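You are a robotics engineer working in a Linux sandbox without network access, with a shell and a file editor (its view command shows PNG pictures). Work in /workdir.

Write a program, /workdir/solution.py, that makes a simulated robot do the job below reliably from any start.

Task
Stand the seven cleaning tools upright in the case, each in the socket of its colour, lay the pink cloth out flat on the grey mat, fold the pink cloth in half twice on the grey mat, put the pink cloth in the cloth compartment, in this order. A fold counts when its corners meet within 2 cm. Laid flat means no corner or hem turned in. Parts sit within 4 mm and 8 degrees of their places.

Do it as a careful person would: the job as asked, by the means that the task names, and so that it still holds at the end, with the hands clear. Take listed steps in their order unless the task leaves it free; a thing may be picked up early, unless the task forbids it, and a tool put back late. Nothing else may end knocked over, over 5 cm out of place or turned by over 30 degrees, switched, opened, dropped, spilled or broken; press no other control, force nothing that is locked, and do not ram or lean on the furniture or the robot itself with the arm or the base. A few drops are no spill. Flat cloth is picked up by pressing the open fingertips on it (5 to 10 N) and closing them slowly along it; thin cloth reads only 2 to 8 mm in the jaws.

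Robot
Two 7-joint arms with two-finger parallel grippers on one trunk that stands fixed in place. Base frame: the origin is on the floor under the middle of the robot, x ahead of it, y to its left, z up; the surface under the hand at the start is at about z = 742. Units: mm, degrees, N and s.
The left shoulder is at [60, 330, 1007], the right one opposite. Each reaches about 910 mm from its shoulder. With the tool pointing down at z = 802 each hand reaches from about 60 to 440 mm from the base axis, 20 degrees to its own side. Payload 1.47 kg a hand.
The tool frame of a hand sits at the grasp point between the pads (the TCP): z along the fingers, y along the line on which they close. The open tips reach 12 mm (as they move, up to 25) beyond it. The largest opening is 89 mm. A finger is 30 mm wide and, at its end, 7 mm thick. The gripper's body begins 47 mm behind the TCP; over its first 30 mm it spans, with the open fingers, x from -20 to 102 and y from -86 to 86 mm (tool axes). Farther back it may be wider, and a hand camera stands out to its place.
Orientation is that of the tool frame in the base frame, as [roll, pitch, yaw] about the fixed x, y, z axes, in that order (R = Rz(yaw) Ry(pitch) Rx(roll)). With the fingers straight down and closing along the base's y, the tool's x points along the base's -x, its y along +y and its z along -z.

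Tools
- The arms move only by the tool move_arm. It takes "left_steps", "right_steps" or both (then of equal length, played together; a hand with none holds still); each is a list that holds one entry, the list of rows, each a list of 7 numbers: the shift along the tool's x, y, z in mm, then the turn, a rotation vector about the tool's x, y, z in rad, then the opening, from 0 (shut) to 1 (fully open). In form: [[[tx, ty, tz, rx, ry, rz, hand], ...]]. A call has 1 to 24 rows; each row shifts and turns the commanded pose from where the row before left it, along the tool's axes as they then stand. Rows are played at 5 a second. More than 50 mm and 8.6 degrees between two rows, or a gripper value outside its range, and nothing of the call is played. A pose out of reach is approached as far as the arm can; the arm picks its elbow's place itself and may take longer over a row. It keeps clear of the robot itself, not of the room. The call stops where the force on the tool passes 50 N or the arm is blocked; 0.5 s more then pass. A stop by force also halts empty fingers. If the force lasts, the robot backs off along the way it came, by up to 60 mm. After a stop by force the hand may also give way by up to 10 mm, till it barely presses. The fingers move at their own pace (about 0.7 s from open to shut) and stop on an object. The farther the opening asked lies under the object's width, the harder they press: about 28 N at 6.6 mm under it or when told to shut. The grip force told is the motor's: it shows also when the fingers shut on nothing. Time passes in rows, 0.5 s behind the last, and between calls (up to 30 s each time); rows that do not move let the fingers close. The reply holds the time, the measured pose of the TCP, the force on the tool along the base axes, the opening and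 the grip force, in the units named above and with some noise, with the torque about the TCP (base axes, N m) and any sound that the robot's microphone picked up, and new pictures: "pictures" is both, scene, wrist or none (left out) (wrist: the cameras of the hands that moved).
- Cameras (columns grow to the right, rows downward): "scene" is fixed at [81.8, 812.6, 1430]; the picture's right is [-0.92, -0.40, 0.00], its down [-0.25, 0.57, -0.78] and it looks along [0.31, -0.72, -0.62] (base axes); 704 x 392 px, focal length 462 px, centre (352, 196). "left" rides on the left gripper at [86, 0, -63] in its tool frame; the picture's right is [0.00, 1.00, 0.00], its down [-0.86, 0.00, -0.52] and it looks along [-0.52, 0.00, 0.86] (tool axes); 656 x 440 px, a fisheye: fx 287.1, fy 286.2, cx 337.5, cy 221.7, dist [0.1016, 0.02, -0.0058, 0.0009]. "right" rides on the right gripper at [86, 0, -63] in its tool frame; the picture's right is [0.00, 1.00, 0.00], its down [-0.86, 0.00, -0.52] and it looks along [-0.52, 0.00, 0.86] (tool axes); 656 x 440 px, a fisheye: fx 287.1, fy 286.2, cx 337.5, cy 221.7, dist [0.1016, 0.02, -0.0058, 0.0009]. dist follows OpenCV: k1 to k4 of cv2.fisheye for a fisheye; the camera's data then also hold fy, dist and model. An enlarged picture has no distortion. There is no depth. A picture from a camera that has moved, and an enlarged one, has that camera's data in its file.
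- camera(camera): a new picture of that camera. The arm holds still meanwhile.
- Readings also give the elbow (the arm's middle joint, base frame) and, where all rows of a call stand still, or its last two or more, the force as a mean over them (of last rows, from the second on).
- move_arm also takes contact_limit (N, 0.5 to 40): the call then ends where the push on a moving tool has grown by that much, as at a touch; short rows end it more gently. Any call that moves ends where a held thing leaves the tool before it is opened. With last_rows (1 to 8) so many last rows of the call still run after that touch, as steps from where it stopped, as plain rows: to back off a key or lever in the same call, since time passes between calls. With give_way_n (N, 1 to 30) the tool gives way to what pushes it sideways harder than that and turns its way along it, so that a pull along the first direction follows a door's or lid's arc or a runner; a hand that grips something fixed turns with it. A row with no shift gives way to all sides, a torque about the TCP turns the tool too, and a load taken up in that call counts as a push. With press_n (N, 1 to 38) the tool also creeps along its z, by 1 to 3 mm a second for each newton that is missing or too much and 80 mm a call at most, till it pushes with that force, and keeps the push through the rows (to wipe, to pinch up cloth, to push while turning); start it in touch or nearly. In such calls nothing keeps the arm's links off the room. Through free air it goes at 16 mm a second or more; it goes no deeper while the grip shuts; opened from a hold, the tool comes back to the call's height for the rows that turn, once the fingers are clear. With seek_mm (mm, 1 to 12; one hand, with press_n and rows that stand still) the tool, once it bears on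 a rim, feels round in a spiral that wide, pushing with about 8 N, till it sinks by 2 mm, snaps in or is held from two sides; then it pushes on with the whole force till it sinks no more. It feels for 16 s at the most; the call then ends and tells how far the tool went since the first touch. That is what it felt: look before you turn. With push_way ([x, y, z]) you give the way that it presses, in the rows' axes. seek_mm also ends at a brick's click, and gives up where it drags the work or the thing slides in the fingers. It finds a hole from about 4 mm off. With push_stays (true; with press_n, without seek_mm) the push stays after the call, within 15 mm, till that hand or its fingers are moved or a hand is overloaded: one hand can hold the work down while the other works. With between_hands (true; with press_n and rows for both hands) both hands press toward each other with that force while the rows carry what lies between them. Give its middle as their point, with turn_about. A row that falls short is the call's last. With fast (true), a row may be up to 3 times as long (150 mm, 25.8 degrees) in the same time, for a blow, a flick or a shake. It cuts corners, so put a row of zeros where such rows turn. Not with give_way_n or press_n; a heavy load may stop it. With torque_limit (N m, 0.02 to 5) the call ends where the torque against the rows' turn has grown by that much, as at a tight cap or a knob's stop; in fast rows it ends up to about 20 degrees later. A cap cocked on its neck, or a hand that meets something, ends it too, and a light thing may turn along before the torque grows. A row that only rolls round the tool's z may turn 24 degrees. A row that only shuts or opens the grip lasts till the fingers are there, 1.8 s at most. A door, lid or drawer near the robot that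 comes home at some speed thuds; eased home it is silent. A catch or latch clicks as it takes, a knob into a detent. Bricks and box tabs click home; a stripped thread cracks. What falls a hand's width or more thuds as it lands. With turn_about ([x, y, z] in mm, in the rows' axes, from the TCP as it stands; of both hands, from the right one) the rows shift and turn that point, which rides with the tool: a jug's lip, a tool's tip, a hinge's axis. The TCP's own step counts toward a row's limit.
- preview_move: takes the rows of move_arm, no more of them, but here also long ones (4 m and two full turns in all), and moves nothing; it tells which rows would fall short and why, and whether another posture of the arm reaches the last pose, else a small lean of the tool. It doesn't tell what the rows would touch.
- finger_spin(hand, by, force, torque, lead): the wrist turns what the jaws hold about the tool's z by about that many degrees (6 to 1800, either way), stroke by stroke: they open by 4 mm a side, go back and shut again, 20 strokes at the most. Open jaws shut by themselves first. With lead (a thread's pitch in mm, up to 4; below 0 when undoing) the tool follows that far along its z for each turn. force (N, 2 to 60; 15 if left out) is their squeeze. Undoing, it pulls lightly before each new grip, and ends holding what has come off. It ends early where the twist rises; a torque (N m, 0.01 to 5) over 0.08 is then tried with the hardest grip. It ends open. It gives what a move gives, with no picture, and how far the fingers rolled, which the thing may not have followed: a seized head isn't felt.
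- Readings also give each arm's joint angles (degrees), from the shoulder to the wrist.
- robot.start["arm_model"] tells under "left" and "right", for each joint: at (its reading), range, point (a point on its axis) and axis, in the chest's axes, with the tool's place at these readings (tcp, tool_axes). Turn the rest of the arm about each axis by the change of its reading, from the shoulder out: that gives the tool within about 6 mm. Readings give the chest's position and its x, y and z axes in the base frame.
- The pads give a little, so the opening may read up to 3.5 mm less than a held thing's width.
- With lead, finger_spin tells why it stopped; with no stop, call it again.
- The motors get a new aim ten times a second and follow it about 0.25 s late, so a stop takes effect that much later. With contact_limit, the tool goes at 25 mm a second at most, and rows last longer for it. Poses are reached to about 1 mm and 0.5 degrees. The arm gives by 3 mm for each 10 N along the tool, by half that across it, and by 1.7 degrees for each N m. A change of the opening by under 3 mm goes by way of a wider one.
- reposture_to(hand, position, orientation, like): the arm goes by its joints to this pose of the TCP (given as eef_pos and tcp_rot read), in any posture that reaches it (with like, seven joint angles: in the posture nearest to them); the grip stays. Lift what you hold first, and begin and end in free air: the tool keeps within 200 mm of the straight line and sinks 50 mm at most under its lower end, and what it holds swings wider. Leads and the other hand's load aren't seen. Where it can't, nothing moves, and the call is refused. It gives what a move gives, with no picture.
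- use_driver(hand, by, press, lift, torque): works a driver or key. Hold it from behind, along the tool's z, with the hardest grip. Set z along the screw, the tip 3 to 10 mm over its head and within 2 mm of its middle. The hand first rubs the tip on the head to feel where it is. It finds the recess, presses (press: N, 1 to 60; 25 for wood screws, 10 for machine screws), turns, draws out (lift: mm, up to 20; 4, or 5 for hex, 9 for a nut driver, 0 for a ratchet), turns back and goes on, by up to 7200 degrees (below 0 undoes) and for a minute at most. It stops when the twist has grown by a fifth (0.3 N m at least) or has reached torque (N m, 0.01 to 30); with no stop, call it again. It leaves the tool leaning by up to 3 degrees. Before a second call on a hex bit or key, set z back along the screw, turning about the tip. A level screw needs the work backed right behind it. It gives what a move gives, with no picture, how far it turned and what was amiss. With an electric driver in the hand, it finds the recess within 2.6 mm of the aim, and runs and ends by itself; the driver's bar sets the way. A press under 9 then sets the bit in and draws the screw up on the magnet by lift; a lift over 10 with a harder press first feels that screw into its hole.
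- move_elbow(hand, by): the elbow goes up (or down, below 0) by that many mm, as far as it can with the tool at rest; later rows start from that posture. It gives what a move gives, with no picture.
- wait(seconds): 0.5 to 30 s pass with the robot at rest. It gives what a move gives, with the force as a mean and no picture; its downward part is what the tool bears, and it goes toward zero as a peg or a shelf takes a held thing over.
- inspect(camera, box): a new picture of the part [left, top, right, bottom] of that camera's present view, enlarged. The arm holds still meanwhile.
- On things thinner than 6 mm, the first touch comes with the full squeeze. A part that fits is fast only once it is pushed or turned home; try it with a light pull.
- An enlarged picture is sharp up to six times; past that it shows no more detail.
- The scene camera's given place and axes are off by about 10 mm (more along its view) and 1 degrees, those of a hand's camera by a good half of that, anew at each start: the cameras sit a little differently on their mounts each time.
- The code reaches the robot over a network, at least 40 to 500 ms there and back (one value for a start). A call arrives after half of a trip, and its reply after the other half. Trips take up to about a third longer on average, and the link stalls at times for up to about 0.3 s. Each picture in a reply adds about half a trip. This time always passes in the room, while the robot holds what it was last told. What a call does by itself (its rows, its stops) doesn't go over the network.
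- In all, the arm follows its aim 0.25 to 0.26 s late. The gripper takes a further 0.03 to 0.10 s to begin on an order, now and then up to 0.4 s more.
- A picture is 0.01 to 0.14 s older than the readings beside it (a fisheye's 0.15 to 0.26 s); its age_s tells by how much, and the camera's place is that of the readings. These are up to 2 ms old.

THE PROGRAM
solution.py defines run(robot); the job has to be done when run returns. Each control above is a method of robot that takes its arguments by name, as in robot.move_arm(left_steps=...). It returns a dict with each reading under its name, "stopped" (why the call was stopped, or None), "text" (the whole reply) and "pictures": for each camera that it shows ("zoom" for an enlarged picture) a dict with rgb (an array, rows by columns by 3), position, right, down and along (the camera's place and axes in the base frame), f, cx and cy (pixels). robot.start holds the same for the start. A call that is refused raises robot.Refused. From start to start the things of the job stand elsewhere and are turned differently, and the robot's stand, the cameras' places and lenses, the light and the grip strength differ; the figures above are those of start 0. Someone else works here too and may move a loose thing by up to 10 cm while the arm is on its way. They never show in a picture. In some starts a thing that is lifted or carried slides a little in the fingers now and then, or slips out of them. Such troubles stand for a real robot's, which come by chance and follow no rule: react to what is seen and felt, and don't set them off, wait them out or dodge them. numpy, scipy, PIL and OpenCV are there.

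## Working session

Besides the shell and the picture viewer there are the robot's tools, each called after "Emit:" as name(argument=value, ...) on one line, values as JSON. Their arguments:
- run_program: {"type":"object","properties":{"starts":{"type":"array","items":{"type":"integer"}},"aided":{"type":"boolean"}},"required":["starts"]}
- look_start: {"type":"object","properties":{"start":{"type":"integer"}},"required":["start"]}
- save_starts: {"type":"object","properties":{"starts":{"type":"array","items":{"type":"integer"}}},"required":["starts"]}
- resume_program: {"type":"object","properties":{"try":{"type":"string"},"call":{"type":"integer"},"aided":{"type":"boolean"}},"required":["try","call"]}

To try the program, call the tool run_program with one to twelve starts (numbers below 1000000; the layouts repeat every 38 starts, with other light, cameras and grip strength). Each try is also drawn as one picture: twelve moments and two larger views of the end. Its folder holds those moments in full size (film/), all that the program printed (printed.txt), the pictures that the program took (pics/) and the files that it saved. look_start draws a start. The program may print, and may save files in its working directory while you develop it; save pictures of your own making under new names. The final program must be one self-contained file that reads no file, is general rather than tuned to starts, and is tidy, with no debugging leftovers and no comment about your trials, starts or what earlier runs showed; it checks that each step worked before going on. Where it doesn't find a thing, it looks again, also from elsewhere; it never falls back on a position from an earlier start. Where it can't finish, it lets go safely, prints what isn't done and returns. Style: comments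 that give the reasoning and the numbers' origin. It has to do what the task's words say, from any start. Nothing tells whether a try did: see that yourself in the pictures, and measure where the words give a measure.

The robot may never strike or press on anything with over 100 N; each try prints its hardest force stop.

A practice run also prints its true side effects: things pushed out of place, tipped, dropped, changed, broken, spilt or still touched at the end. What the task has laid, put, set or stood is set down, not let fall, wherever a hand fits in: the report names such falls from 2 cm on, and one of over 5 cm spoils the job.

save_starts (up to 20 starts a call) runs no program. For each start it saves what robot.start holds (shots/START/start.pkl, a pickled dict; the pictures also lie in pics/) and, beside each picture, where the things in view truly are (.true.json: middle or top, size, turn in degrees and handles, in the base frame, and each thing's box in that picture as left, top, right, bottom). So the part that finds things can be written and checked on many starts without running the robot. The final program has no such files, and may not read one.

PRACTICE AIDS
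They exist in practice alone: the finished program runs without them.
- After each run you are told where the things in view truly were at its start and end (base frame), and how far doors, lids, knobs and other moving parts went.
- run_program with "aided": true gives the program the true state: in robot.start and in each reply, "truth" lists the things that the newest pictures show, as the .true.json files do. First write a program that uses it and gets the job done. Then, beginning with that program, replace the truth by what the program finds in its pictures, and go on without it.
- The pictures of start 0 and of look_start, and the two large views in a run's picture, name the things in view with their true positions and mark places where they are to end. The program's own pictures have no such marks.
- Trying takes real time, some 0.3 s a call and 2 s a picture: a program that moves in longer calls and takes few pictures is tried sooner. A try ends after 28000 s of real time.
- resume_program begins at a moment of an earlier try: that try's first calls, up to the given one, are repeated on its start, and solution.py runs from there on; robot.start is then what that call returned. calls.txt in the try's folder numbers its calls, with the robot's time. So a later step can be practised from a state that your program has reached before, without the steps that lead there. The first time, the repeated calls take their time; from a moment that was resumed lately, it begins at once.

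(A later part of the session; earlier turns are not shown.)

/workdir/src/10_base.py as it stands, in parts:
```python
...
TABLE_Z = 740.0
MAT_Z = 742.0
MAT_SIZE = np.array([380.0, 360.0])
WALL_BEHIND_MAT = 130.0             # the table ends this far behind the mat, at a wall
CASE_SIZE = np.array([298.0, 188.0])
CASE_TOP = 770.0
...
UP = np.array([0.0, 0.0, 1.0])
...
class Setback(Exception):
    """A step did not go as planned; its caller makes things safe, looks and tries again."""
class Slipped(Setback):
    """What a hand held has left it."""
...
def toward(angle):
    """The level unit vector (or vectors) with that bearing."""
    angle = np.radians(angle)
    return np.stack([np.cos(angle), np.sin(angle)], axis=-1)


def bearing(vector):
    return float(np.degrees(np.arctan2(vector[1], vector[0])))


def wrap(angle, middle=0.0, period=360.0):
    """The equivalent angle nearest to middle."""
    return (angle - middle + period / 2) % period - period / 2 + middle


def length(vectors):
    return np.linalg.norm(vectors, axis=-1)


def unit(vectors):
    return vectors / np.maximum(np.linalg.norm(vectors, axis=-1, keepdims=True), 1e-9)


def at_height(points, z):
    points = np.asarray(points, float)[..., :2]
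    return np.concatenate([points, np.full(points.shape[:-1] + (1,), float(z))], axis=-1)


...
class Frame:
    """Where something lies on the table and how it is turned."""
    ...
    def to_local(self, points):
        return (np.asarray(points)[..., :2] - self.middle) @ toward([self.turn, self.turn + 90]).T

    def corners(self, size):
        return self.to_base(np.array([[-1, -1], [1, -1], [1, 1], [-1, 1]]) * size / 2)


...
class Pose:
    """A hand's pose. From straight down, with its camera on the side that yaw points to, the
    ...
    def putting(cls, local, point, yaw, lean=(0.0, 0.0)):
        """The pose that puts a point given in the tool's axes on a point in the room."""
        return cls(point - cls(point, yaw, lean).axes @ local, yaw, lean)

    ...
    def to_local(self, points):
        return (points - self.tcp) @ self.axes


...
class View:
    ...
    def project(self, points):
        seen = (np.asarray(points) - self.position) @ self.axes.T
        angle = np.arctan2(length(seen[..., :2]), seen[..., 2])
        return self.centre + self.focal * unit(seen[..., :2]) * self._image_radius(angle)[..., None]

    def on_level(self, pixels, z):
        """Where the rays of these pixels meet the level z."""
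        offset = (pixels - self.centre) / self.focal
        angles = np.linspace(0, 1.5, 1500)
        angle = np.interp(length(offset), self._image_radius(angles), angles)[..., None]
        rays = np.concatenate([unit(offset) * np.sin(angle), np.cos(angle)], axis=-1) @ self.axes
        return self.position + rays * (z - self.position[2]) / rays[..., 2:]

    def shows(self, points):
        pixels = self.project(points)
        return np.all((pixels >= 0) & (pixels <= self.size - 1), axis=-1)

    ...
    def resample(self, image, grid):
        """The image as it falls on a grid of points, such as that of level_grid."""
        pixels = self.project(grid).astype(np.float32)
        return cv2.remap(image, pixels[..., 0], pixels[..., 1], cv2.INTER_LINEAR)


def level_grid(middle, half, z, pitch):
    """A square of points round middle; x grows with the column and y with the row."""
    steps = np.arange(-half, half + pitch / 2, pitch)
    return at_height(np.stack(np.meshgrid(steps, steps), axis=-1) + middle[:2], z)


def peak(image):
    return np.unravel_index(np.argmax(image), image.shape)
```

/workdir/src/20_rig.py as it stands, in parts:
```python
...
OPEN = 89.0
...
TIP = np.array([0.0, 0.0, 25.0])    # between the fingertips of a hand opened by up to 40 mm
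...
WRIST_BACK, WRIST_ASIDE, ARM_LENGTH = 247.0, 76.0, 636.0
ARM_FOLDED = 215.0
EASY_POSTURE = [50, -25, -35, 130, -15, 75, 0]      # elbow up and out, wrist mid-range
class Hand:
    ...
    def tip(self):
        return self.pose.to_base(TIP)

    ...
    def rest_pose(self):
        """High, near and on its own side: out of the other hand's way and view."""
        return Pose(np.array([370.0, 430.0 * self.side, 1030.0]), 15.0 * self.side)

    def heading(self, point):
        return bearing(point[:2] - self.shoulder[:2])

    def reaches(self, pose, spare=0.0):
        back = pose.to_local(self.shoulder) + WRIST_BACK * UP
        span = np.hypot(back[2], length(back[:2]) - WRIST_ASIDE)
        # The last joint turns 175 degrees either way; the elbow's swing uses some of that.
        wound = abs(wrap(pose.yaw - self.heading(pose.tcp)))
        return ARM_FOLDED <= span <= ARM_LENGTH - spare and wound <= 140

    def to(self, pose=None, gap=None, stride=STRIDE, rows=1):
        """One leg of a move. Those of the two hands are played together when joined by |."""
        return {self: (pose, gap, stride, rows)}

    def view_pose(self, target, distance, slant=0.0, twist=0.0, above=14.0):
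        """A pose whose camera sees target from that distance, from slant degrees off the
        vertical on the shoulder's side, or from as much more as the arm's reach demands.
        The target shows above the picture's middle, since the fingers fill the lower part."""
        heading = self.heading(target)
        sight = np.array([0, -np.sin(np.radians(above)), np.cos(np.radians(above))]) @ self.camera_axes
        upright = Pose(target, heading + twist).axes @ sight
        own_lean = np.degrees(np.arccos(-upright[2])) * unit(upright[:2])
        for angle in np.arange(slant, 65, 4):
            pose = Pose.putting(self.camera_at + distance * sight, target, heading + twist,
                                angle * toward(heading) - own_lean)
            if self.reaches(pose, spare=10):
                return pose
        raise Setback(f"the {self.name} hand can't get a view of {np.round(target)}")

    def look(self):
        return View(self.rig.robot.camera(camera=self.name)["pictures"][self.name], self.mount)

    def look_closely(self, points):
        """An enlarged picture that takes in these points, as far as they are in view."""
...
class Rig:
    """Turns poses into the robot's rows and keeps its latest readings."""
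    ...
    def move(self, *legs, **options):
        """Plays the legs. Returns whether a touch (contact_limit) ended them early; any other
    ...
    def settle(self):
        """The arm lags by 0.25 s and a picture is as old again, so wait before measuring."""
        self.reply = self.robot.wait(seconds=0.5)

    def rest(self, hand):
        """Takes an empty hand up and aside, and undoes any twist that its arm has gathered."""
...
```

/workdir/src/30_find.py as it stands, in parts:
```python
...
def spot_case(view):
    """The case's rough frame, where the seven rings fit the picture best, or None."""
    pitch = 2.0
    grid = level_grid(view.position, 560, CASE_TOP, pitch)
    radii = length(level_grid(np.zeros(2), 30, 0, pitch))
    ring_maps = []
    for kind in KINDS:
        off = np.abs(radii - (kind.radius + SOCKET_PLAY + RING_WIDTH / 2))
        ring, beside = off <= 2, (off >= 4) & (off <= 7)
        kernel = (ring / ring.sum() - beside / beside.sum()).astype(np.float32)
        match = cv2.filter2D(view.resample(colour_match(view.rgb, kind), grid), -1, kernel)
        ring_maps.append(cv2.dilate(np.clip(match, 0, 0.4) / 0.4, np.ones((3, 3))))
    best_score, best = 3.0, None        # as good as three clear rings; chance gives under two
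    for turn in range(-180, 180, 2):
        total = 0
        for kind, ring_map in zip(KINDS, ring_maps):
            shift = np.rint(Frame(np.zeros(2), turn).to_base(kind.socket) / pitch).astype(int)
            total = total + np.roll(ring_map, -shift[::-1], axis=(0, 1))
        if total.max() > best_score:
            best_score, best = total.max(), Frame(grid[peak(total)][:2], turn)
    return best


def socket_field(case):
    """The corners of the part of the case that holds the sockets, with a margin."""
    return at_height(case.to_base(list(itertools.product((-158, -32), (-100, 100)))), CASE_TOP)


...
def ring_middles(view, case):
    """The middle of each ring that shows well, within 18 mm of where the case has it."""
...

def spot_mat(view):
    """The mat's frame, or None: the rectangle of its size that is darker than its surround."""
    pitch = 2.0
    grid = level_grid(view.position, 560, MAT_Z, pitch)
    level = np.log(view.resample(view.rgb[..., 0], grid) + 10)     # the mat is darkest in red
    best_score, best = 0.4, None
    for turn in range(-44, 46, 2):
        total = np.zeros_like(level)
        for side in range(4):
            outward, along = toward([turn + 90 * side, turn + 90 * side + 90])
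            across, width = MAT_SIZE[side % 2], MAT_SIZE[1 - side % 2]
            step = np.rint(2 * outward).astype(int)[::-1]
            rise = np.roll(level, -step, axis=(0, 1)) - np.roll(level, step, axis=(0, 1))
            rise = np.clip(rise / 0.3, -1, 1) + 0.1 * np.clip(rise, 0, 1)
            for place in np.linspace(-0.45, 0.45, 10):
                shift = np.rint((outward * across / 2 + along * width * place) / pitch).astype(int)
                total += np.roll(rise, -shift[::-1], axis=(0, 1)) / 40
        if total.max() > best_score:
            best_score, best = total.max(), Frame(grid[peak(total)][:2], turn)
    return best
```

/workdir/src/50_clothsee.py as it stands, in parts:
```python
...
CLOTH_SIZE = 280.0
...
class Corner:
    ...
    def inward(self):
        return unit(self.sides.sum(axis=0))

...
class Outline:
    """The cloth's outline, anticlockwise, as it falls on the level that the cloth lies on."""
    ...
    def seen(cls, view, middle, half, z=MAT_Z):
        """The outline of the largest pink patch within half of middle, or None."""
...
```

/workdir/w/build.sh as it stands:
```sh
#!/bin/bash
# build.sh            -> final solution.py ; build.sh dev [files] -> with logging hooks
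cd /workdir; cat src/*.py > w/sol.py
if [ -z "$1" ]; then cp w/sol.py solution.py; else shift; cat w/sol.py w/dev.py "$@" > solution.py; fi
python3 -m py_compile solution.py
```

```bash
cd /workdir; python3 - <<'E'
s=open('src/30_find.py').read()
s=s.replace("ring_maps.append(cv2.dilate(np.clip(match, 0, 0.4) / 0.4, np.ones((3, 3))))","ring_maps.append(cv2.dilate(np.clip(match, 0, 0.4) / 0.4, np.ones((3, 3))) + 0.2 * match)")
a=s.index("def spot_mat"); s=s[:a]+'''def spot_mat(view):
    """The mat's frame, or None: the rectangle of its size that is darker and bluer than what
    lies round it."""
    pitch = 2.0
    grid = level_grid(view.position, 560, MAT_Z, pitch)
    red, _, blue = cv2.split(np.log(view.resample(cv2.GaussianBlur(view.rgb, (0, 0), 0.8), grid) + 10))
    shown = cv2.erode(view.shows(grid).astype(np.uint8), np.ones((7, 7)))
    best_score, best = 0.45, None       # nearly half of the border shows clearly
    for turn in range(-44, 46, 2):
        total = np.zeros_like(red)
        for side in range(4):
            outward, along = toward([turn + 90 * side, turn + 90 * side + 90])
            across, width = MAT_SIZE[side % 2], MAT_SIZE[1 - side % 2]
            step = np.rint(2 * outward).astype(int)[::-1]
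            brighter, redder = (np.roll(image, -step, axis=(0, 1)) - np.roll(image, step, axis=(0, 1))
                                for image in (red, red - blue))
            border = np.minimum(brighter / 0.25, redder / 0.08)
            border = (np.clip(border, 0, 1) + 0.05 * np.clip(border, 0, 3)) * shown
            for place in np.linspace(-0.45, 0.45, 10):
                shift = np.rint((outward * across / 2 + along * width * place) / pitch).astype(int)
                total += np.roll(border, -shift[::-1], axis=(0, 1)) / 40
        if total.max() > best_score:
            best_score, best = total.max(), Frame(grid[peak(total)][:2], turn)
    return best


'''
open('src/30_find.py','w').write(s)
s=open('src/20_rig.py').read()
s=s.replace("Pose(np.array([370.0, 430.0 * self.side, 1030.0]), 15.0 * self.side)","Pose(np.array([360.0, 500.0 * self.side, 1030.0]), 25.0 * self.side)")
s=s.replace('''    def view_pose(self''','''    def tip_pose(self, point, yaw, lean=(0.0, 0.0)):
        """The fingertips at point, leaning outward beyond lean as far as the reach demands."""
        for extra in range(0, 91, 3):
            pose = Pose.putting(TIP, point, yaw, lean + extra * toward(self.heading(point)))
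            if self.reaches(pose):
                return pose
        raise Setback(f"the {self.name} hand can't reach {np.round(point)}")

    def view_pose(self''')
open('src/20_rig.py','w').write(s)
E
cat > src/35_site.py <<'E'
# ------------------------------------------------------------------------------------------
# What stands where, and how much room a hand has among it
# ------------------------------------------------------------------------------------------
def finger_reach(gap):
    """How far the fingertips lie beyond the TCP; they swing back as they open."""
    return float(np.interp(gap, [0, 15, 30, 45, 60, 75, 89], [24.3, 25.2, 24.9, 23.4, 21, 17.2, 12.3]))


def hand_points(hand, gap):
    """Points on the outside of the hand, in the tool's axes, from boxes round its parts."""
    pad, end, knuckle = gap / 2, finger_reach(gap), 52 + 0.38 * gap
    finger = [(-15, 15, pad, pad + 7, end - 15, end), (-15, 15, pad, pad + 13, end - 52, end - 15),
              (-9, 9, pad, pad + 23, end - 52, end - 28), (-10, 10, pad, (pad + 23 + knuckle) / 2, end - 60, end - 45),
              (-10, 10, pad, knuckle, end - 85, end - 58)]
    boxes = [(box, 5) for box in finger] + [((a, b, -d, -c, e, f), 5) for a, b, c, d, e, f in finger]
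    x, y, z = hand.camera_at
    boxes += [((-27, 27, -52, 52, -90, -47), 9), ((-56, 45, -50, 50, -290, -75), 20),
              ((x - 14, x + 28, y - 15, y + 15, z - 34, z + 10), 9), ((30, x, -6, 6, -115, z - 15), 12)]
    points = []
    for box, pitch in boxes:
        low, high = np.array(box[::2], float), np.array(box[1::2], float)
        lines = [np.linspace(a, b, int((b - a) / pitch) + 2) for a, b in zip(low, high)]
        solid = np.stack(np.meshgrid(*lines), axis=-1).reshape(-1, 3)
        points.append(solid[np.any((solid == low) | (solid == high), axis=1)])
    return np.concatenate(points)


def outside(*excess):
    """The distance from a box or cylinder, given by how much a point exceeds each extent."""
    excess = np.array(excess)
    return np.linalg.norm(np.maximum(excess, 0), axis=0) + np.minimum(excess.max(axis=0), 0)


class Site:
    """The latest knowledge of the table."""

    def __init__(self, rig):
        self.rig = rig
        self.case = self.mat = None
        self.tools = {}

    def clearance(self, points, ignore=None):
        """The least distance of these points from the wall, the case and the tools."""
        wall = self.mat.corners(MAT_SIZE)[:, 0].max() + WALL_BEHIND_MAT
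        beyond = np.abs(self.case.to_local(points)) - CASE_SIZE / 2
        distances = [wall - points[:, 0], outside(*beyond.T, points[:, 2] - CASE_TOP)]
        distances += [tool.distance(points) for tool in self.tools.values() if tool.kind is not ignore]
        return min(d.min() for d in distances)

    def overviews(self, hand):
        """Pictures of the table from above, from one place after another on this hand's side."""
        for x, y in ((540, 220), (680, 300), (400, 300), (600, 60), (600, 450)):
            self.rig.move(hand.to(hand.view_pose(np.array([x, 80 + y * hand.side, TABLE_Z]), 400)))
            self.rig.settle()
            yield hand.look()

    def search(self, hand, spot, name):
        for view in self.overviews(hand):
            found = spot(view)
            if found:
                return found
        raise Setback(f"the {name} was not found")

    def calibrate(self, hand, views):
        """The given camera poses are off by more than the sockets' play. Seen from several
        sides and distances, the rings fix both the camera's true mount and the case."""
        sightings = []
        for distance, slant, twist in views:
            field = socket_field(self.case)
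            self.rig.move(hand.to(hand.view_pose(field.mean(axis=0), distance, slant, twist, above=8)))
            self.rig.settle()
            view = hand.look_closely(field)
            rings = ring_middles(view, self.case)
            if len(rings) >= 3:
                sightings.append((view.picture, list(rings), view.project(at_height(list(rings.values()), CASE_TOP))))
        if len(sightings) < len(views) - 1:
            raise Setback("the rings were not seen well enough to calibrate")
        mount, case, errors = fit_mount(sightings, self.case)
        if errors.max() > 2:
            raise Setback("the views of the rings disagree")
        hand.mount = mount
        return case

    def survey(self):
        rig, left, right = self.rig, self.rig.left, self.rig.right
        rig.rest(right)
        rig.rest(left)
        self.case = self.search(left, spot_case, "case")
        self.case = self.calibrate(left, ((380, 0, 0), (280, 5, 90), (220, 10, 0), (280, 5, -90), (330, 30, -20)))
        rig.rest(left)
        self.calibrate(right, ((460, 35, 0), (400, 25, 70), (340, 20, 0), (400, 25, -70)))
        self.mat = self.search(right, spot_mat, "mat")
        rig.rest(right)


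E
cat > w/dev.py <<'E'
# ---- development hooks (not part of the final program)
import builtins, time as _time, traceback, pickle, json as _json
np.set_printoptions(precision=1, suppress=True, linewidth=250)
_log = open('log.txt', 'w'); TRUTH = {}; _N = [0]; _T0 = _time.time(); _SIM=[0]
def log(*a): builtins.print('[%d %.0fs]' % (_N[0], _SIM[0]), *[round(float(v),2) if isinstance(v,(float,np.floating)) else v for v in a], file=_log, flush=True)
def print(*a, **k): log('PRINT', *a)
class Spy:
    def __init__(s, robot):
        s._r = robot; s.Refused = robot.Refused; s.start = dict(robot.start); s._note(robot.start)
        if s.start.get('time_s') != 0.0:
            s.start = dict(s.wait(seconds=0.5)); s.start['pictures'] = {c: s.camera(camera=c)['pictures'][c] for c in ('left', 'right')}
    def _note(s, r):
        for t in r.get('truth') or []: TRUTH[t['name']] = t
        _SIM[0] = r.get('time_s', _SIM[0])
    def __getattr__(s, name):
        def call(**kw):
            t = _time.time(); r = getattr(s._r, name)(**kw); _N[0] += 1; s._note(r)
            if name in ('move_arm', 'reposture_to'):
                hs = [h for h in ('left', 'right') if h + '_steps' in kw or kw.get('hand') == h]
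                log('  .', name[:4], len(kw.get(hs[0] + '_steps', [[]])[0]), {k: v for k, v in kw.items() if 'steps' not in k and name == 'move_arm'} or '', '%.0fr' % (_time.time() - t),
                    *['%s %s F%s g%.1f/%.0f J%s' % (h[0].upper(), np.array(r[h + '_eef_pos']), np.array(r[h + '_force']), r[h + '_finger_gap'], r[h + '_grasp_force'], np.round(r[h + '_joint angles']).astype(int)) for h in hs], r['text'].split('time_s')[0].strip()[:260].replace('\n', ' '), (r['stopped'] or '')[:110])
            return r
        return call
def ctruth():
    t = TRUTH.get('pink cloth'); return np.array(t['own_corners']) if t else np.zeros((0, 3))
_seen = Outline.seen.__func__
def _seen2(cls, view, middle, half, z=MAT_Z):
    o = _seen(cls, view, middle, half, z); pitch = half / 250
    im = view.resample(view.rgb, level_grid(middle, half, z, pitch)); im = np.ascontiguousarray((255 * (im / 255) ** .75).astype('u1').transpose(1, 0, 2)[::-1, ::-1, ::-1])
    px = lambda p: tuple(np.rint(250 - (np.array(p)[:2] - middle[:2])[::-1] / pitch).astype(int).tolist())
    for i, c in enumerate(ctruth()):
        p = px(view.on_level(view.project(c), z)); cv2.circle(im, p, 7, (0, 255, 255), 1); cv2.putText(im, str(i), (p[0] - 20, p[1] + 5), 0, .55, (0, 255, 255), 1)
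    for c in (o.corners if o else []):
        if c.promise > .03: cv2.circle(im, px(c.at), 2, (0, 255, 0), -1); cv2.putText(im, '%d' % (100 * c.promise), px(c.at - 10 * pitch * c.inward), 0, .55, (0, 255, 0), 1)
    cv2.imwrite('%s%04d.png' % ('o' if half > 150 else 'c', _N[0]), im)
    pickle.dump(dict(pic={k: v for k, v in view.picture.items() if k != 'rgb'}, png=cv2.imencode('.png', view.picture['rgb'])[1], position=view.position, axes=view.axes, middle=middle, half=half, z=z, truth=ctruth(), open=TRUTH.get('pink cloth', {}).get('lies_open')), open('o%04d.pkl' % _N[0], 'wb'))
    if half > 150: log('outline area', o and o.area / CLOTH_SIZE ** 2, 'open', TRUTH.get('pink cloth', {}).get('lies_open'), 'top', TRUTH.get('pink cloth', {}).get('top_z'), 'truth', ctruth().astype(int).tolist())
    return o
Outline.seen = classmethod(_seen2)
_fit_mount = fit_mount
def fit_mount(s, c):
    r = _fit_mount(s, c); log('mount', np.round(r[0], 2).tolist(), r[1].middle, r[1].turn, 'err', np.round(r[2], 2).tolist(), [len(x[1]) for x in s]); return r
E
cat > w/exp1.py <<'E'
def look_cloth(site, hand):
    rig=site.rig; m=at_height(site.mat.middle,MAT_Z)
    rig.move(hand.to(hand.view_pose(m,400),OPEN)); rig.settle()
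    v=hand.look_closely(at_height(site.mat.corners(MAT_SIZE+60),MAT_Z)); return Outline.seen(v,m,260)
def refine(site,hand,c):
    rig=site.rig; p=at_height(c.at,MAT_Z)
    rig.move(hand.to(hand.view_pose(p,200,above=18),OPEN)); rig.settle()
    v=hand.look_closely(level_grid(p,70,MAT_Z,70)); o=Outline.seen(v,p,90)
    cs=[k for k in (o.corners if o else []) if length(k.at-c.at)<25]
    return cs[0] if cs else c
def pinch(site,hand,xy,closing,gap):
    rig=site.rig; best=None
    for yaw in (closing+90,closing-90):
        for tilt in (0,10,-10,20,-20,30,-30):
            q=Pose.putting(TIP,at_height(xy,MAT_Z+15*abs(np.sin(np.radians(tilt)))),yaw,tilt*toward(yaw))
            if hand.reaches(q):
                cost=abs(tilt)*5+abs(wrap(yaw-hand.heading(xy)))
                if best is None or cost<best[0]: best=cost,q
    q=best[1]
    rig.move(hand.to(q+70*UP,gap),hand.to(q+9*UP))
    rig.move(hand.to(q+-6*UP,stride=4),contact_limit=4)
    q=q+(hand.pose.tcp[2]-q.tcp[2]-2)*UP
    rig.move(hand.to(q),hand.to(q+-.3*UP,0,rows=5),hand.to(rows=2))
    hand.look()
    rig.move(hand.to(q+10*UP,stride=3),hand.to(q+40*UP,stride=15))
    log('pinched',hand.gap)
def strip(site,hand):
    m=site.mat.middle; s=hand.side; yaw=hand.pose.yaw
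    yaw=np.clip(wrap(yaw,hand.heading(m)),hand.heading(m)-110,hand.heading(m)+110)
    f=lambda y,h: hand.tip_pose(np.array([m[0]-40,m[1]+s*y,MAT_Z+h]),yaw)
    site.rig.move(hand.to(hand.tip_pose(at_height(hand.tip,MAT_Z+200),yaw)),hand.to(f(-150,400)),hand.to(rows=2),hand.to(f(190,90),stride=35))
def run(robot):
    rig=Rig(Spy(robot)); site=Site(rig); L,R=rig.hands
    var=int(robot.start['left_eef_pos'][2]*10)%2; log('variant',var)
    def pc(hand,c):
        c=refine(site,hand,c)
        if var: pinch(site,hand,c.at+12*c.inward,bearing(c.inward),32)
        else: pinch(site,hand,c.at+14*c.inward,bearing(c.inward)+90,32)
    try:
        site.survey(); log('mat',site.mat,TRUTH['grey mat']['top'],TRUTH['black kit case']['centre'])
        o=look_cloth(site,R); pc(R,o.corners[0]); strip(site,R)
        o=look_cloth(site,L); c=max(o.corners,key=lambda c:length(c.at-R.tip[:2])+30*c.promise); pc(L,c)
        rig.move(R.to(R.pose+-70*UP),R.to(gap=45,rows=2),R.to(R.pose+120*UP)); rig.rest(R)
        strip(site,L)
        o=look_cloth(site,R); c=max(o.corners,key=lambda c:length(c.at-L.tip[:2])+30*c.promise); c=refine(site,R,c)
        k=np.argmax(c.runs); s=min(c.runs[k]-15,75); n=unit(c.inward-c.sides[k]*(c.inward@c.sides[k])); log('asym',c.runs,s)
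        pinch(site,R,c.at+s*c.sides[k]+11*n,bearing(n),32)
        m=site.mat.middle
        both=lambda x,w,h,**k: L.to(L.tip_pose(np.array([m[0]+x,m[1]+w/2,MAT_Z+h]),-90,(20,0)),**k)|R.to(R.tip_pose(np.array([m[0]+x,m[1]-w/2,MAT_Z+h]),yr,(20,0)),**k)
        yr=wrap(-90,R.pose.yaw,180)
        rig.move(both(0,270,310)); rig.move(both(0,400,310,stride=5),contact_limit=2); w=length(L.tip-R.tip); log('taut',w); w-=8
        rig.move(both(150,w,310),both(150,w,310,rows=2),both(-130,w,30,stride=30),both(-150,w,12,stride=20),both(-150,w,12,gap=40,rows=2),both(-160,w,120))
        rig.rest(L); look_cloth(site,R)
    except Exception: log(traceback.format_exc())
E
w/build.sh dev w/exp1.py
```

```text
(no output)
```

Emit:
run_program(starts=[1,4,7,9,20,22,27,34], aided=true)

```text
start 1: the program ran to its end; ended at 37 s after 17 calls; force stops 0; side effects: none; picture: runs/008_start1/film.png
truly, at the start (base frame, mm): black kit case middle [655.0, 244.0, 755.0], turned -17.0 degrees; blue screen spray middle [418.0, 184.0, 788.0], turned -10.0 degrees; red air duster middle [422.0, 253.0, 792.0], turned 133.0 degrees; purple dropper bottle middle [390.0, 127.0, 779.0], turned -93.0 degrees; yellow keyboard brush middle [484.0, 425.0, 783.0], turned -102.0 degrees; green gel pot middle [546.0, 432.0, 768.0], turned 121.0 degrees; orange swab tube middle [404.0, 461.0, 782.0], turned -68.0 degrees; teal lens pen middle [373.0, 388.0, 778.0], turned 64.0 degrees; pink cloth middle [525.0, -115.0, 762.0], its own corners [[452.0, -50.0, 761.0], [508.0, -105.0, 743.0], [482.0, -160.0, 745.0], [592.0, -44.0, 743.0]], 28% lying open; grey mat top [560.0, -105.0, 742.0], turned -90.0 degrees; cloth compartment top [707.0, 227.0, 746.0], turned -17.0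 degrees
truly, at the end (base frame, mm): black kit case middle [655.0, 244.0, 755.0], turned -17.0 degrees; blue screen spray middle [418.0, 184.0, 788.0], turned -10.0 degrees; red air duster middle [422.0, 253.0, 792.0], turned 133.0 degrees; purple dropper bottle middle [390.0, 127.0, 779.0], turned -93.0 degrees; yellow keyboard brush middle [484.0, 425.0, 783.0], turned -102.0 degrees; green gel pot middle [546.0, 432.0, 768.0], turned 121.0 degrees; orange swab tube middle [404.0, 461.0, 782.0], turned -68.0 degrees; teal lens pen middle [373.0, 388.0, 778.0], turned 64.0 degrees; pink cloth middle [525.0, -115.0, 762.0], its own corners [[452.0, -50.0, 761.0], [508.0, -105.0, 743.0], [482.0, -160.0, 745.0], [592.0, -44.0, 743.0]], 28% lying open; grey mat top [560.0, -105.0, 742.0], turned -90.0 degrees; cloth compartment top [707.0, 227.0, 746.0], turned -17.0 degrees

start 4: the program ran to its end; ended at 30 s after 17 calls; force stops 0; side effects: none; picture: runs/008_start4/film.png
truly, at the start (base frame, mm): black kit case middle [718.0, 302.0, 755.0], turned 44.0 degrees; blue screen spray middle [492.0, 196.0, 788.0], turned 156.0 degrees; red air duster middle [598.0, 531.0, 792.0], turned 18.0 degrees; purple dropper bottle middle [480.0, 323.0, 779.0], turned -3.0 degrees; yellow keyboard brush middle [434.0, 333.0, 783.0], turned -75.0 degrees; green gel pot middle [496.0, 499.0, 768.0], turned 178.0 degrees; orange swab tube middle [497.0, 370.0, 782.0], turned 173.0 degrees; teal lens pen middle [446.0, 446.0, 778.0], turned 94.0 degrees; pink cloth middle [662.0, -2.0, 762.0], its own corners [[577.0, 43.0, 750.0], [634.0, -9.0, 743.0], [624.0, -56.0, 754.0], [714.0, 90.0, 743.0]], 24% lying open; grey mat top [610.0,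 -55.0, 742.0], turned -90.0 degrees; cloth compartment top [757.0, 340.0, 746.0], turned 44.0 degrees
truly, at the end (base frame, mm): black kit case middle [718.0, 302.0, 755.0], turned 44.0 degrees; blue screen spray middle [492.0, 196.0, 788.0], turned 156.0 degrees; red air duster middle [598.0, 531.0, 792.0], turned 18.0 degrees; purple dropper bottle middle [480.0, 323.0, 779.0], turned -3.0 degrees; yellow keyboard brush middle [434.0, 333.0, 783.0], turned -75.0 degrees; green gel pot middle [496.0, 499.0, 768.0], turned 178.0 degrees; orange swab tube middle [497.0, 370.0, 782.0], turned 173.0 degrees; teal lens pen middle [446.0, 446.0, 778.0], turned 94.0 degrees; pink cloth middle [662.0, -2.0, 762.0], its own corners [[577.0, 43.0, 750.0], [634.0, -9.0, 743.0], [624.0, -56.0, 754.0], [714.0, 90.0, 743.0]], 24% lying open; grey mat top [610.0, -55.0, 742.0], turned -90.0 degrees; cloth compartment top [757.0, 340.0, 746.0], turned 44.0 degrees

start 7: the program ran to its end; ended at 36 s after 17 calls; force stops 0; side effects: none; picture: runs/008_start7/film.png
truly, at the start (base frame, mm): black kit case middle [618.0, 244.0, 755.0], turned -94.0 degrees; blue screen spray middle [405.0, 447.0, 788.0], turned 42.0 degrees; red air duster middle [441.0, 161.0, 792.0], turned -107.0 degrees; purple dropper bottle middle [427.0, 94.0, 779.0], turned -81.0 degrees; yellow keyboard brush middle [385.0, 283.0, 783.0], turned -88.0 degrees; green gel pot middle [462.0, 235.0, 768.0], turned 141.0 degrees; orange swab tube middle [383.0, 205.0, 782.0], turned 174.0 degrees; teal lens pen middle [472.0, 94.0, 778.0], turned 41.0 degrees; pink cloth middle [587.0, -113.0, 760.0], its own corners [[494.0, -69.0, 757.0], [564.0, -99.0, 743.0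], [570.0, -166.0, 765.0], [652.0, -12.0, 743.0]], 32% lying open; grey mat top [560.0, -155.0, 742.0], turned -90.0 degrees; cloth compartment top [615.0, 189.0, 746.0], turned -94.0 degrees
truly, at the end (base frame, mm): black kit case middle [618.0, 244.0, 755.0], turned -94.0 degrees; blue screen spray middle [405.0, 447.0, 788.0], turned 42.0 degrees; red air duster middle [441.0, 161.0, 792.0], turned -107.0 degrees; purple dropper bottle middle [427.0, 94.0, 779.0], turned -81.0 degrees; yellow keyboard brush middle [385.0, 283.0, 783.0], turned -88.0 degrees; green gel pot middle [462.0, 235.0, 768.0], turned 141.0 degrees; orange swab tube middle [383.0, 205.0, 782.0], turned 174.0 degrees; teal lens pen middle [472.0, 94.0, 778.0], turned 41.0 degrees; pink cloth middle [587.0, -113.0, 760.0], its own corners [[494.0, -69.0, 757.0], [564.0, -99.0, 743.0], [570.0, -166.0, 765.0], [652.0, -12.0, 743.0]], 32% lying open; grey mat top [560.0, -155.0, 742.0], turned -90.0 degrees; cloth compartment top [615.0, 189.0, 746.0], turned -94.0 degrees

start 9: the program ran to its end; ended at 33 s after 17 calls; force stops 0; side effects: none; picture: runs/008_start9/film.png
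truly, at the start (base frame, mm): black kit case middle [580.0, 220.0, 755.0], turned -75.0 degrees; blue screen spray middle [399.0, 236.0, 788.0], turned -19.0 degrees; red air duster middle [461.0, 443.0, 792.0], turned 116.0 degrees; purple dropper bottle middle [333.0, 117.0, 779.0], turned -136.0 degrees; yellow keyboard brush middle [421.0, 291.0, 783.0], turned -114.0 degrees; green gel pot middle [369.0, 367.0, 768.0], turned 124.0 degrees; orange swab tube middle [402.0, 175.0, 782.0], turned 165.0 degrees; teal lens pen middle [400.0, 84.0, 778.0], turned 121.0 degrees; pink cloth middle [501.0, -100.0, 762.0], its own corners [[445.0, -28.0, 758.0], [492.0, -93.0, 743.0], [451.0, -143.0, 754.0], [560.0, -18.0, 743.0]], 26% lying open; grey mat top [510.0, -155.0, 742.0], turned -90.0 degrees; cloth compartment top [595.0, 167.0, 746.0], turned -75.0 degrees
truly, at the end (base frame, mm): black kit case middle [580.0, 220.0, 755.0], turned -75.0 degrees; blue screen spray middle [399.0, 236.0, 788.0], turned -19.0 degrees; red air duster middle [461.0, 443.0, 792.0], turned 116.0 degrees; purple dropper bottle middle [333.0, 117.0, 779.0], turned -136.0 degrees; yellow keyboard brush middle [421.0, 291.0, 783.0], turned -114.0 degrees; green gel pot middle [369.0, 367.0, 768.0], turned 124.0 degrees; orange swab tube middle [402.0, 175.0, 782.0], turned 165.0 degrees; teal lens pen middle [400.0, 84.0, 778.0], turned 121.0 degrees; pink cloth middle [501.0, -100.0, 762.0], its own corners [[445.0, -28.0, 758.0], [492.0, -93.0, 743.0], [451.0, -143.0, 754.0], [560.0, -18.0, 743.0]], 26% lying open; grey mat top [510.0, -155.0, 742.0], turned -90.0 degrees; cloth compartment top [595.0, 167.0, 746.0], turned -75.0 degrees

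start 20: the program ran to its end; ended at 35 s after 17 calls; force stops 0; side effects: none; picture: runs/008_start20/film.png
truly, at the start (base frame, mm): black kit case middle [595.0, 301.0, 755.0], turned -83.0 degrees; blue screen spray middle [421.0, 372.0, 788.0], turned 165.0 degrees; red air duster middle [411.0, 81.0, 792.0], turned 168.0 degrees; purple dropper bottle middle [338.0, 266.0, 779.0], turned -152.0 degrees; yellow keyboard brush middle [366.0, 358.0, 783.0], turned -117.0 degrees; green gel pot middle [330.0, 411.0, 768.0], turned -79.0 degrees; orange swab tube middle [399.0, 422.0, 782.0], turned -84.0 degrees; teal lens pen middle [401.0, 143.0, 778.0], turned -138.0 degrees; pink cloth middle [499.0, -134.0, 761.0], its own corners [[475.0, -40.0, 752.0], [491.0, -126.0, 743.0], [444.0, -161.0, 743.0], [577.0, -92.0, 744.0]], 24% lying open; grey mat top [510.0, -155.0, 742.0], turned -90.0 degrees; cloth compartment top [602.0, 247.0, 746.0], turned -83.0 degrees; light switch rocker middle [836.0, -330.0, 1143.0], turned to 7.0 degrees (shut -7.0, open 7.0)
truly, at the end (base frame, mm): black kit case middle [595.0, 301.0, 755.0], turned -83.0 degrees; blue screen spray middle [421.0, 372.0, 788.0], turned 165.0 degrees; red air duster middle [411.0, 81.0, 792.0], turned 168.0 degrees; purple dropper bottle middle [338.0, 266.0, 779.0], turned -152.0 degrees; yellow keyboard brush middle [366.0, 358.0, 783.0], turned -117.0 degrees; green gel pot middle [330.0, 411.0, 768.0], turned -79.0 degrees; orange swab tube middle [399.0, 422.0, 782.0], turned -84.0 degrees; teal lens pen middle [401.0, 143.0, 778.0], turned -138.0 degrees; pink cloth middle [499.0, -134.0, 761.0], its own corners [[475.0, -40.0, 752.0], [491.0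, -126.0, 743.0], [444.0, -161.0, 743.0], [577.0, -92.0, 744.0]], 24% lying open; grey mat top [510.0, -155.0, 742.0], turned -90.0 degrees; cloth compartment top [602.0, 247.0, 746.0], turned -83.0 degrees
truly, parts that move: light switch rocker turns from -7 (shut) to 7 (open) degrees: 7 at the start, 7 to 7 on the way, 7 at the end

start 22: the program ran to its end; ended at 33 s after 17 calls; force stops 0; side effects: none; picture: runs/008_start22/film.png
truly, at the start (base frame, mm): black kit case middle [748.0, 220.0, 755.0], turned 12.0 degrees; blue screen spray middle [466.0, 206.0, 788.0], turned -58.0 degrees; red air duster middle [613.0, 378.0, 792.0], turned 85.0 degrees; purple dropper bottle middle [470.0, 378.0, 779.0], turned 137.0 degrees; yellow keyboard brush middle [520.0, 229.0, 783.0], turned -53.0 degrees; green gel pot middle [457.0, 457.0, 768.0], turned 148.0 degrees; orange swab tube middle [481.0, 85.0, 782.0], turned -151.0 degrees; teal lens pen middle [554.0, 402.0, 778.0], turned -142.0 degrees; pink cloth middle [583.0, -103.0, 762.0], its own corners [[494.0, -73.0, 752.0], [556.0, -118.0, 743.0], [572.0, -158.0, 754.0], [605.0, 0.0, 743.0]], 25% lying open; grey mat top [610.0, -155.0, 742.0], turned -90.0 degrees; cloth compartment top [802.0, 232.0, 746.0], turned 12.0 degrees
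truly, at the end (base frame, mm): black kit case middle [748.0, 220.0, 755.0], turned 12.0 degrees; blue screen spray middle [466.0, 206.0, 788.0], turned -58.0 degrees; red air duster middle [613.0, 378.0, 792.0], turned 85.0 degrees; purple dropper bottle middle [470.0, 378.0, 779.0], turned 137.0 degrees; yellow keyboard brush middle [520.0, 229.0, 783.0], turned -53.0 degrees; green gel pot middle [457.0, 457.0, 768.0], turned 148.0 degrees; orange swab tube middle [481.0, 85.0, 782.0], turned -151.0 degrees; teal lens pen middle [554.0, 402.0, 778.0], turned -142.0 degrees; pink cloth middle [583.0, -103.0, 762.0], its own corners [[494.0, -73.0, 752.0], [556.0, -118.0, 743.0], [572.0, -158.0, 754.0], [605.0, 0.0, 743.0]], 25% lying open; grey mat top [610.0, -155.0, 742.0], turned -90.0 degrees; cloth compartment top [802.0, 232.0, 746.0], turned 12.0 degrees

start 27: the program ran to its end; ended at 198 s after 85 calls; force stops 0; side effects: kit cloth on the floor; picture: runs/008_start27/film.png
truly, at the start (base frame, mm): black kit case middle [733.0, 371.0, 755.0], turned 97.0 degrees; blue screen spray middle [535.0, 478.0, 788.0], turned 108.0 degrees; red air duster middle [572.0, 226.0, 792.0], turned -95.0 degrees; purple dropper bottle middle [572.0, 314.0, 779.0], turned -171.0 degrees; yellow keyboard brush middle [520.0, 380.0, 783.0], turned -73.0 degrees; green gel pot middle [506.0, 314.0, 768.0], turned 175.0 degrees; orange swab tube middle [476.0, 245.0, 782.0], turned 89.0 degrees; teal lens pen middle [514.0, 164.0, 778.0], turned -9.0 degrees; pink cloth middle [589.0, -171.0, 765.0], its own corners [[535.0, -96.0, 760.0], [574.0, -154.0, 743.0], [561.0, -210.0, 744.0], [644.0, -94.0, 743.0]], 26% lying open; grey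 mat top [610.0, -105.0, 742.0], turned -90.0 degrees; cloth compartment top [726.0, 425.0, 746.0], turned 97.0 degrees
truly, at the end (base frame, mm): black kit case middle [733.0, 371.0, 755.0], turned 97.0 degrees; blue screen spray middle [535.0, 478.0, 788.0], turned 108.0 degrees; red air duster middle [572.0, 226.0, 792.0], turned -95.0 degrees; purple dropper bottle middle [572.0, 314.0, 779.0], turned -171.0 degrees; yellow keyboard brush middle [520.0, 380.0, 783.0], turned -73.0 degrees; green gel pot middle [506.0, 314.0, 768.0], turned 175.0 degrees; orange swab tube middle [476.0, 245.0, 782.0], turned 89.0 degrees; teal lens pen middle [514.0, 164.0, 778.0], turned -9.0 degrees; pink cloth middle [440.0, -338.0, 8.0], its own corners [[375.0, -338.0, 1.0], [533.0, -284.0, 6.0], [533.0, -411.0, 15.0], [353.0, -238.0, 1.0]], 39% lying open; grey mat top [610.0, -105.0, 742.0], turned -90.0 degrees; cloth compartment top [726.0, 425.0, 746.0], turned 97.0 degrees

start 34: the program ran to its end; ended at 22 s after 11 calls; force stops 0; side effects: none; picture: runs/008_start34/film.png
truly, at the start (base frame, mm): black kit case middle [567.0, 186.0, 755.0], turned 16.0 degrees; blue screen spray middle [556.0, 417.0, 788.0], turned -69.0 degrees; red air duster middle [351.0, 394.0, 792.0], turned -154.0 degrees; purple dropper bottle middle [362.0, 148.0, 779.0], turned -159.0 degrees; yellow keyboard brush middle [412.0, 353.0, 783.0], turned -110.0 degrees; green gel pot middle [449.0, 433.0, 768.0], turned 152.0 degrees; orange swab tube middle [311.0, 117.0, 782.0], turned -117.0 degrees; teal lens pen middle [321.0, 238.0, 778.0], turned 50.0 degrees; pink cloth middle [526.0, -104.0, 762.0], its own corners [[477.0, -30.0, 753.0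], [516.0, -92.0, 743.0], [469.0, -133.0, 754.0], [602.0, -35.0, 743.0]], 26% lying open; grey mat top [510.0, -155.0, 742.0], turned -90.0 degrees; cloth compartment top [619.0, 201.0, 746.0], turned 16.0 degrees
truly, at the end (base frame, mm): black kit case middle [567.0, 186.0, 755.0], turned 16.0 degrees; blue screen spray middle [556.0, 417.0, 788.0], turned -69.0 degrees; red air duster middle [351.0, 394.0, 792.0], turned -154.0 degrees; purple dropper bottle middle [362.0, 148.0, 779.0], turned -159.0 degrees; yellow keyboard brush middle [412.0, 353.0, 783.0], turned -110.0 degrees; green gel pot middle [449.0, 433.0, 768.0], turned 152.0 degrees; orange swab tube middle [311.0, 117.0, 782.0], turned -117.0 degrees; teal lens pen middle [321.0, 238.0, 778.0], turned 50.0 degrees; pink cloth middle [526.0, -104.0, 762.0], its own corners [[477.0, -30.0, 753.0], [516.0, -92.0, 743.0], [469.0, -133.0, 754.0], [602.0, -35.0, 743.0]], 26% lying open; grey mat top [510.0, -155.0, 742.0], turned -90.0 degrees; cloth compartment top [619.0, 201.0, 746.0], turned 16.0 degrees
```

```bash
cd /workdir; for d in runs/008*; do echo == $d; grep -v -E "\]   \.|^  |outline|^$|Traceback" $d/log.txt | cut -c1-170; done
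```

```text
== runs/008_start1
[0 0s] variant 1
<run_path>.Setback: the left hand can't get a view of [560. 275. 770.]
== runs/008_start20
[0 0s] variant 1
<run_path>.Setback: the left hand can't get a view of [581. 399. 770.]
== runs/008_start22
[0 0s] variant 0
<run_path>.Setback: the left hand can't get a view of [654. 194. 770.]
== runs/008_start27
[0 0s] variant 0
[20 42s] mount [0.63, 0.0, -2.49, 0.29, 0.45, 0.14] [733.7 371. ] 96.85 err [0.22, 0.12, 0.18, 0.07, 0.29] [7, 7, 7, 7, 7]
[33 71s] mount [-4.68, 7.01, -8.07, 0.31, -0.25, 0.13] [731.8 370.8] 97.15 err [0.22, 0.25, 0.13, 0.2] [7, 7, 7, 7]
[37 82s] mat Frame(middle=array([ 609.3, -103.2]), turn=0) [610.0, -105.0, 742.0] [733.0, 371.0, 755.0]
[48 100s] pinched 0.2
[61 132s] pinched 0.0
[71 155s] asym [48.5 56. ] 41.0
[76 171s] pinched 2.6
[78 178s] taut 400.49
== runs/008_start34
[0 0s] variant 0
<run_path>.Setback: the left hand can't get a view of [481. 168. 770.]
== runs/008_start4
[0 0s] variant 0
<run_path>.Setback: the left hand can't get a view of [653. 234. 770.]
== runs/008_start7
[0 0s] variant 1
<run_path>.Setback: the left hand can't get a view of [639. 347. 770.]
== runs/008_start9
[0 0s] variant 1
<run_path>.Setback: the left hand can't get a view of [548. 310. 770.]
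```

```bash
cd /workdir; d=runs/008_start27; sed -n '/^\[4[4-8] /p;/^\[5[7-9] /p;/^\[6[01] /p' $d/log.txt | cut -c1-130; ls $d/*.png | xargs -n1 basename | tr '\n' ' '; python3 w/mont.py 4 420 $d/[oc]0*.png 008_start27:right:1:
```

```text
[44 93s]   . move 9  3r R [ 638.3 -106.9  776. ] F[-0.7 -0.3  0.5] g32.6/0 J[ 38  44 -21  89  19  51 -54]  
[45 95s]   . move 4 {'contact_limit': 4} 4r R [ 637.5 -107.1  768.5] F[-1.   0.   1.7] g32.6/0 J[ 38  45 -21  89  19  50 -54]  sto
[46 98s]   . move 8  7r R [ 637.7 -106.3  768. ] F[-2.3 -1.2  3.1] g0.2/23 J[ 38  45 -21  88  19  50 -54]  
[48 100s]   . move 5  5r R [ 636.7 -106.8  803.7] F[0.8 0.  0.2] g0.2/22 J[ 38  41 -21  89  18  53 -54]  
[48 100s] pinched 0.2
[57 120s]   . move 12  4r L [ 639.  -101.7  777. ] F[ 0.4  0.  -1. ] g32.3/0 J[ 36  63  -4  52  15  61 -71]  
[58 122s]   . move 4 {'contact_limit': 4} 3r L [ 639.7 -101.   769. ] F[-0.4  0.   0.3] g32.3/0 J[ 36  64  -4  52  15  60 -71]  st
[59 130s]   . move 8  15r L [ 638.2 -101.8  768.7] F[-0.4  0.1  4. ] g0.0/26 J[ 36  64  -4  53  15  60 -71]  
[61 132s]   . move 5  5r L [ 639.1 -100.   804.6] F[-0.5 -0.1  0.3] g0.0/25 J[ 36  60  -4  53  14  63 -70]  
[61 132s] pinched 0.0
c0043.png c0056.png c0071.png film.png o0040.png o0053.png o0068.png o0085.png 
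```

View /workdir/w/a.png

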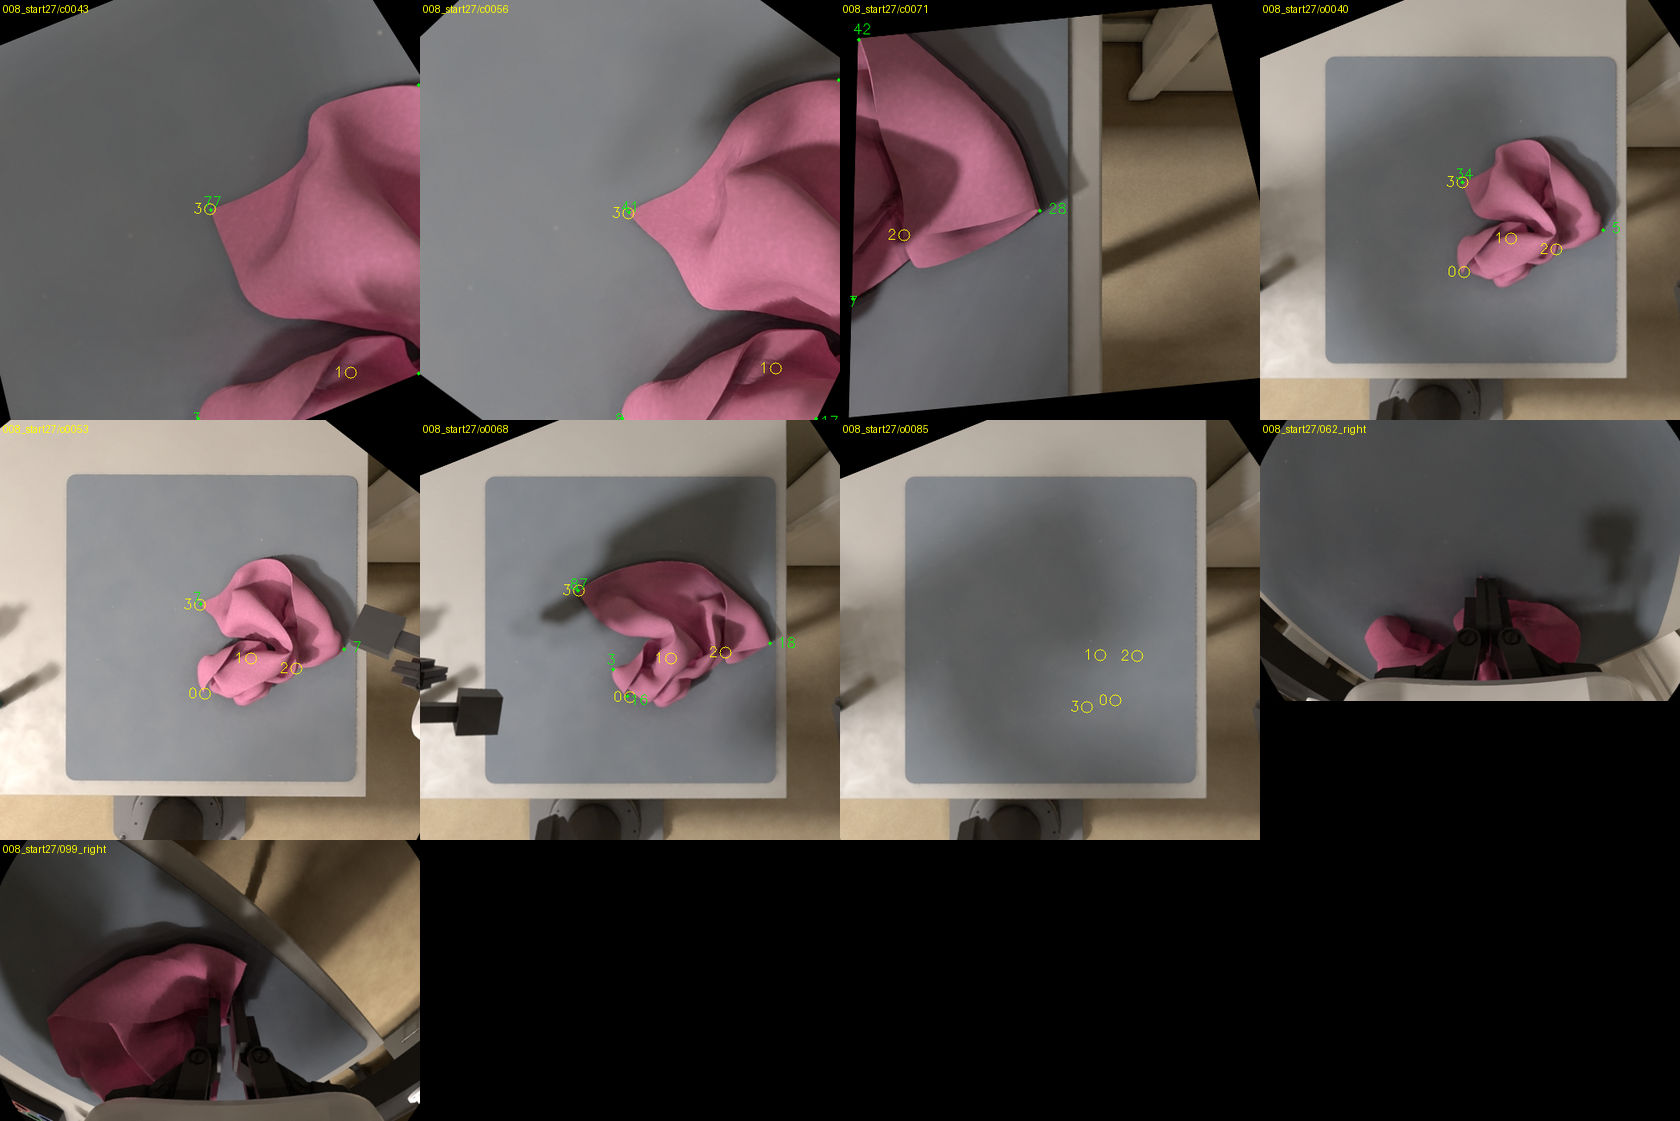

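```bash
cd /workdir
python3 - <<'E'
s=open('src/20_rig.py').read()
s=s.replace("ARM_FOLDED = 215.0","ARM_FOLDED = 200.0")
s=s.replace("for angle in np.arange(slant, 65, 4):","for angle in sorted(range(-36, 65, 4), key=lambda a: abs(a - slant)):")
s=s.replace("vertical on the shoulder's side, or from as much more as the arm's reach demands.","vertical on the shoulder's side, or from as near to that as the arm gets.")
open('src/20_rig.py','w').write(s)
s=open('w/exp1.py').read()
s=s.replace("""    q=q+(hand.pose.tcp[2]-q.tcp[2]-2)*UP
    rig.move(hand.to(q),hand.to(q+-.3*UP,0,rows=5),hand.to(rows=2))
    hand.look()
""","""    rig.move(hand.to(rows=2),hand.to(gap=0,rows=3),hand.to(rows=2),press_n=7); q=hand.pose
""").replace("    log('pinched',hand.gap)\n","    log('pinched',hand.gap)\n    if hand.gap<.7: raise Slipped('empty')\n")
a=s.index("    var=int"); b=s.index("    try:")
s=s[:a]+'''    def pc(hand,c):
        for i in range(3):
            c=refine(site,hand,c)
            try: return pinch(site,hand,c.at+(14+3*i)*c.inward,bearing(c.inward),38+4*i)
            except Slipped as e: log('FAIL',e)
        raise Setback('no pinch')
'''+s[b:]
s=s.replace("f(190,90)","f(170,110)").replace("11*n,bearing(n),32","13*n,bearing(n),36")
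open('w/exp1.py','w').write(s)
E
w/build.sh dev w/exp1.py; cat > w/sum.sh <<'E'
#!/bin/bash
cd /workdir; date; for d in runs/$1*; do echo == $d; grep -v -E "\]   \.|^  |outline|^$|Traceback|mount|\] mat ${2:+|$2}" $d/log.txt | cut -c1-${W:-170} | tr '\n' ';'; echo; done
E
chmod +x w/sum.sh
```

```text
(no output)
```

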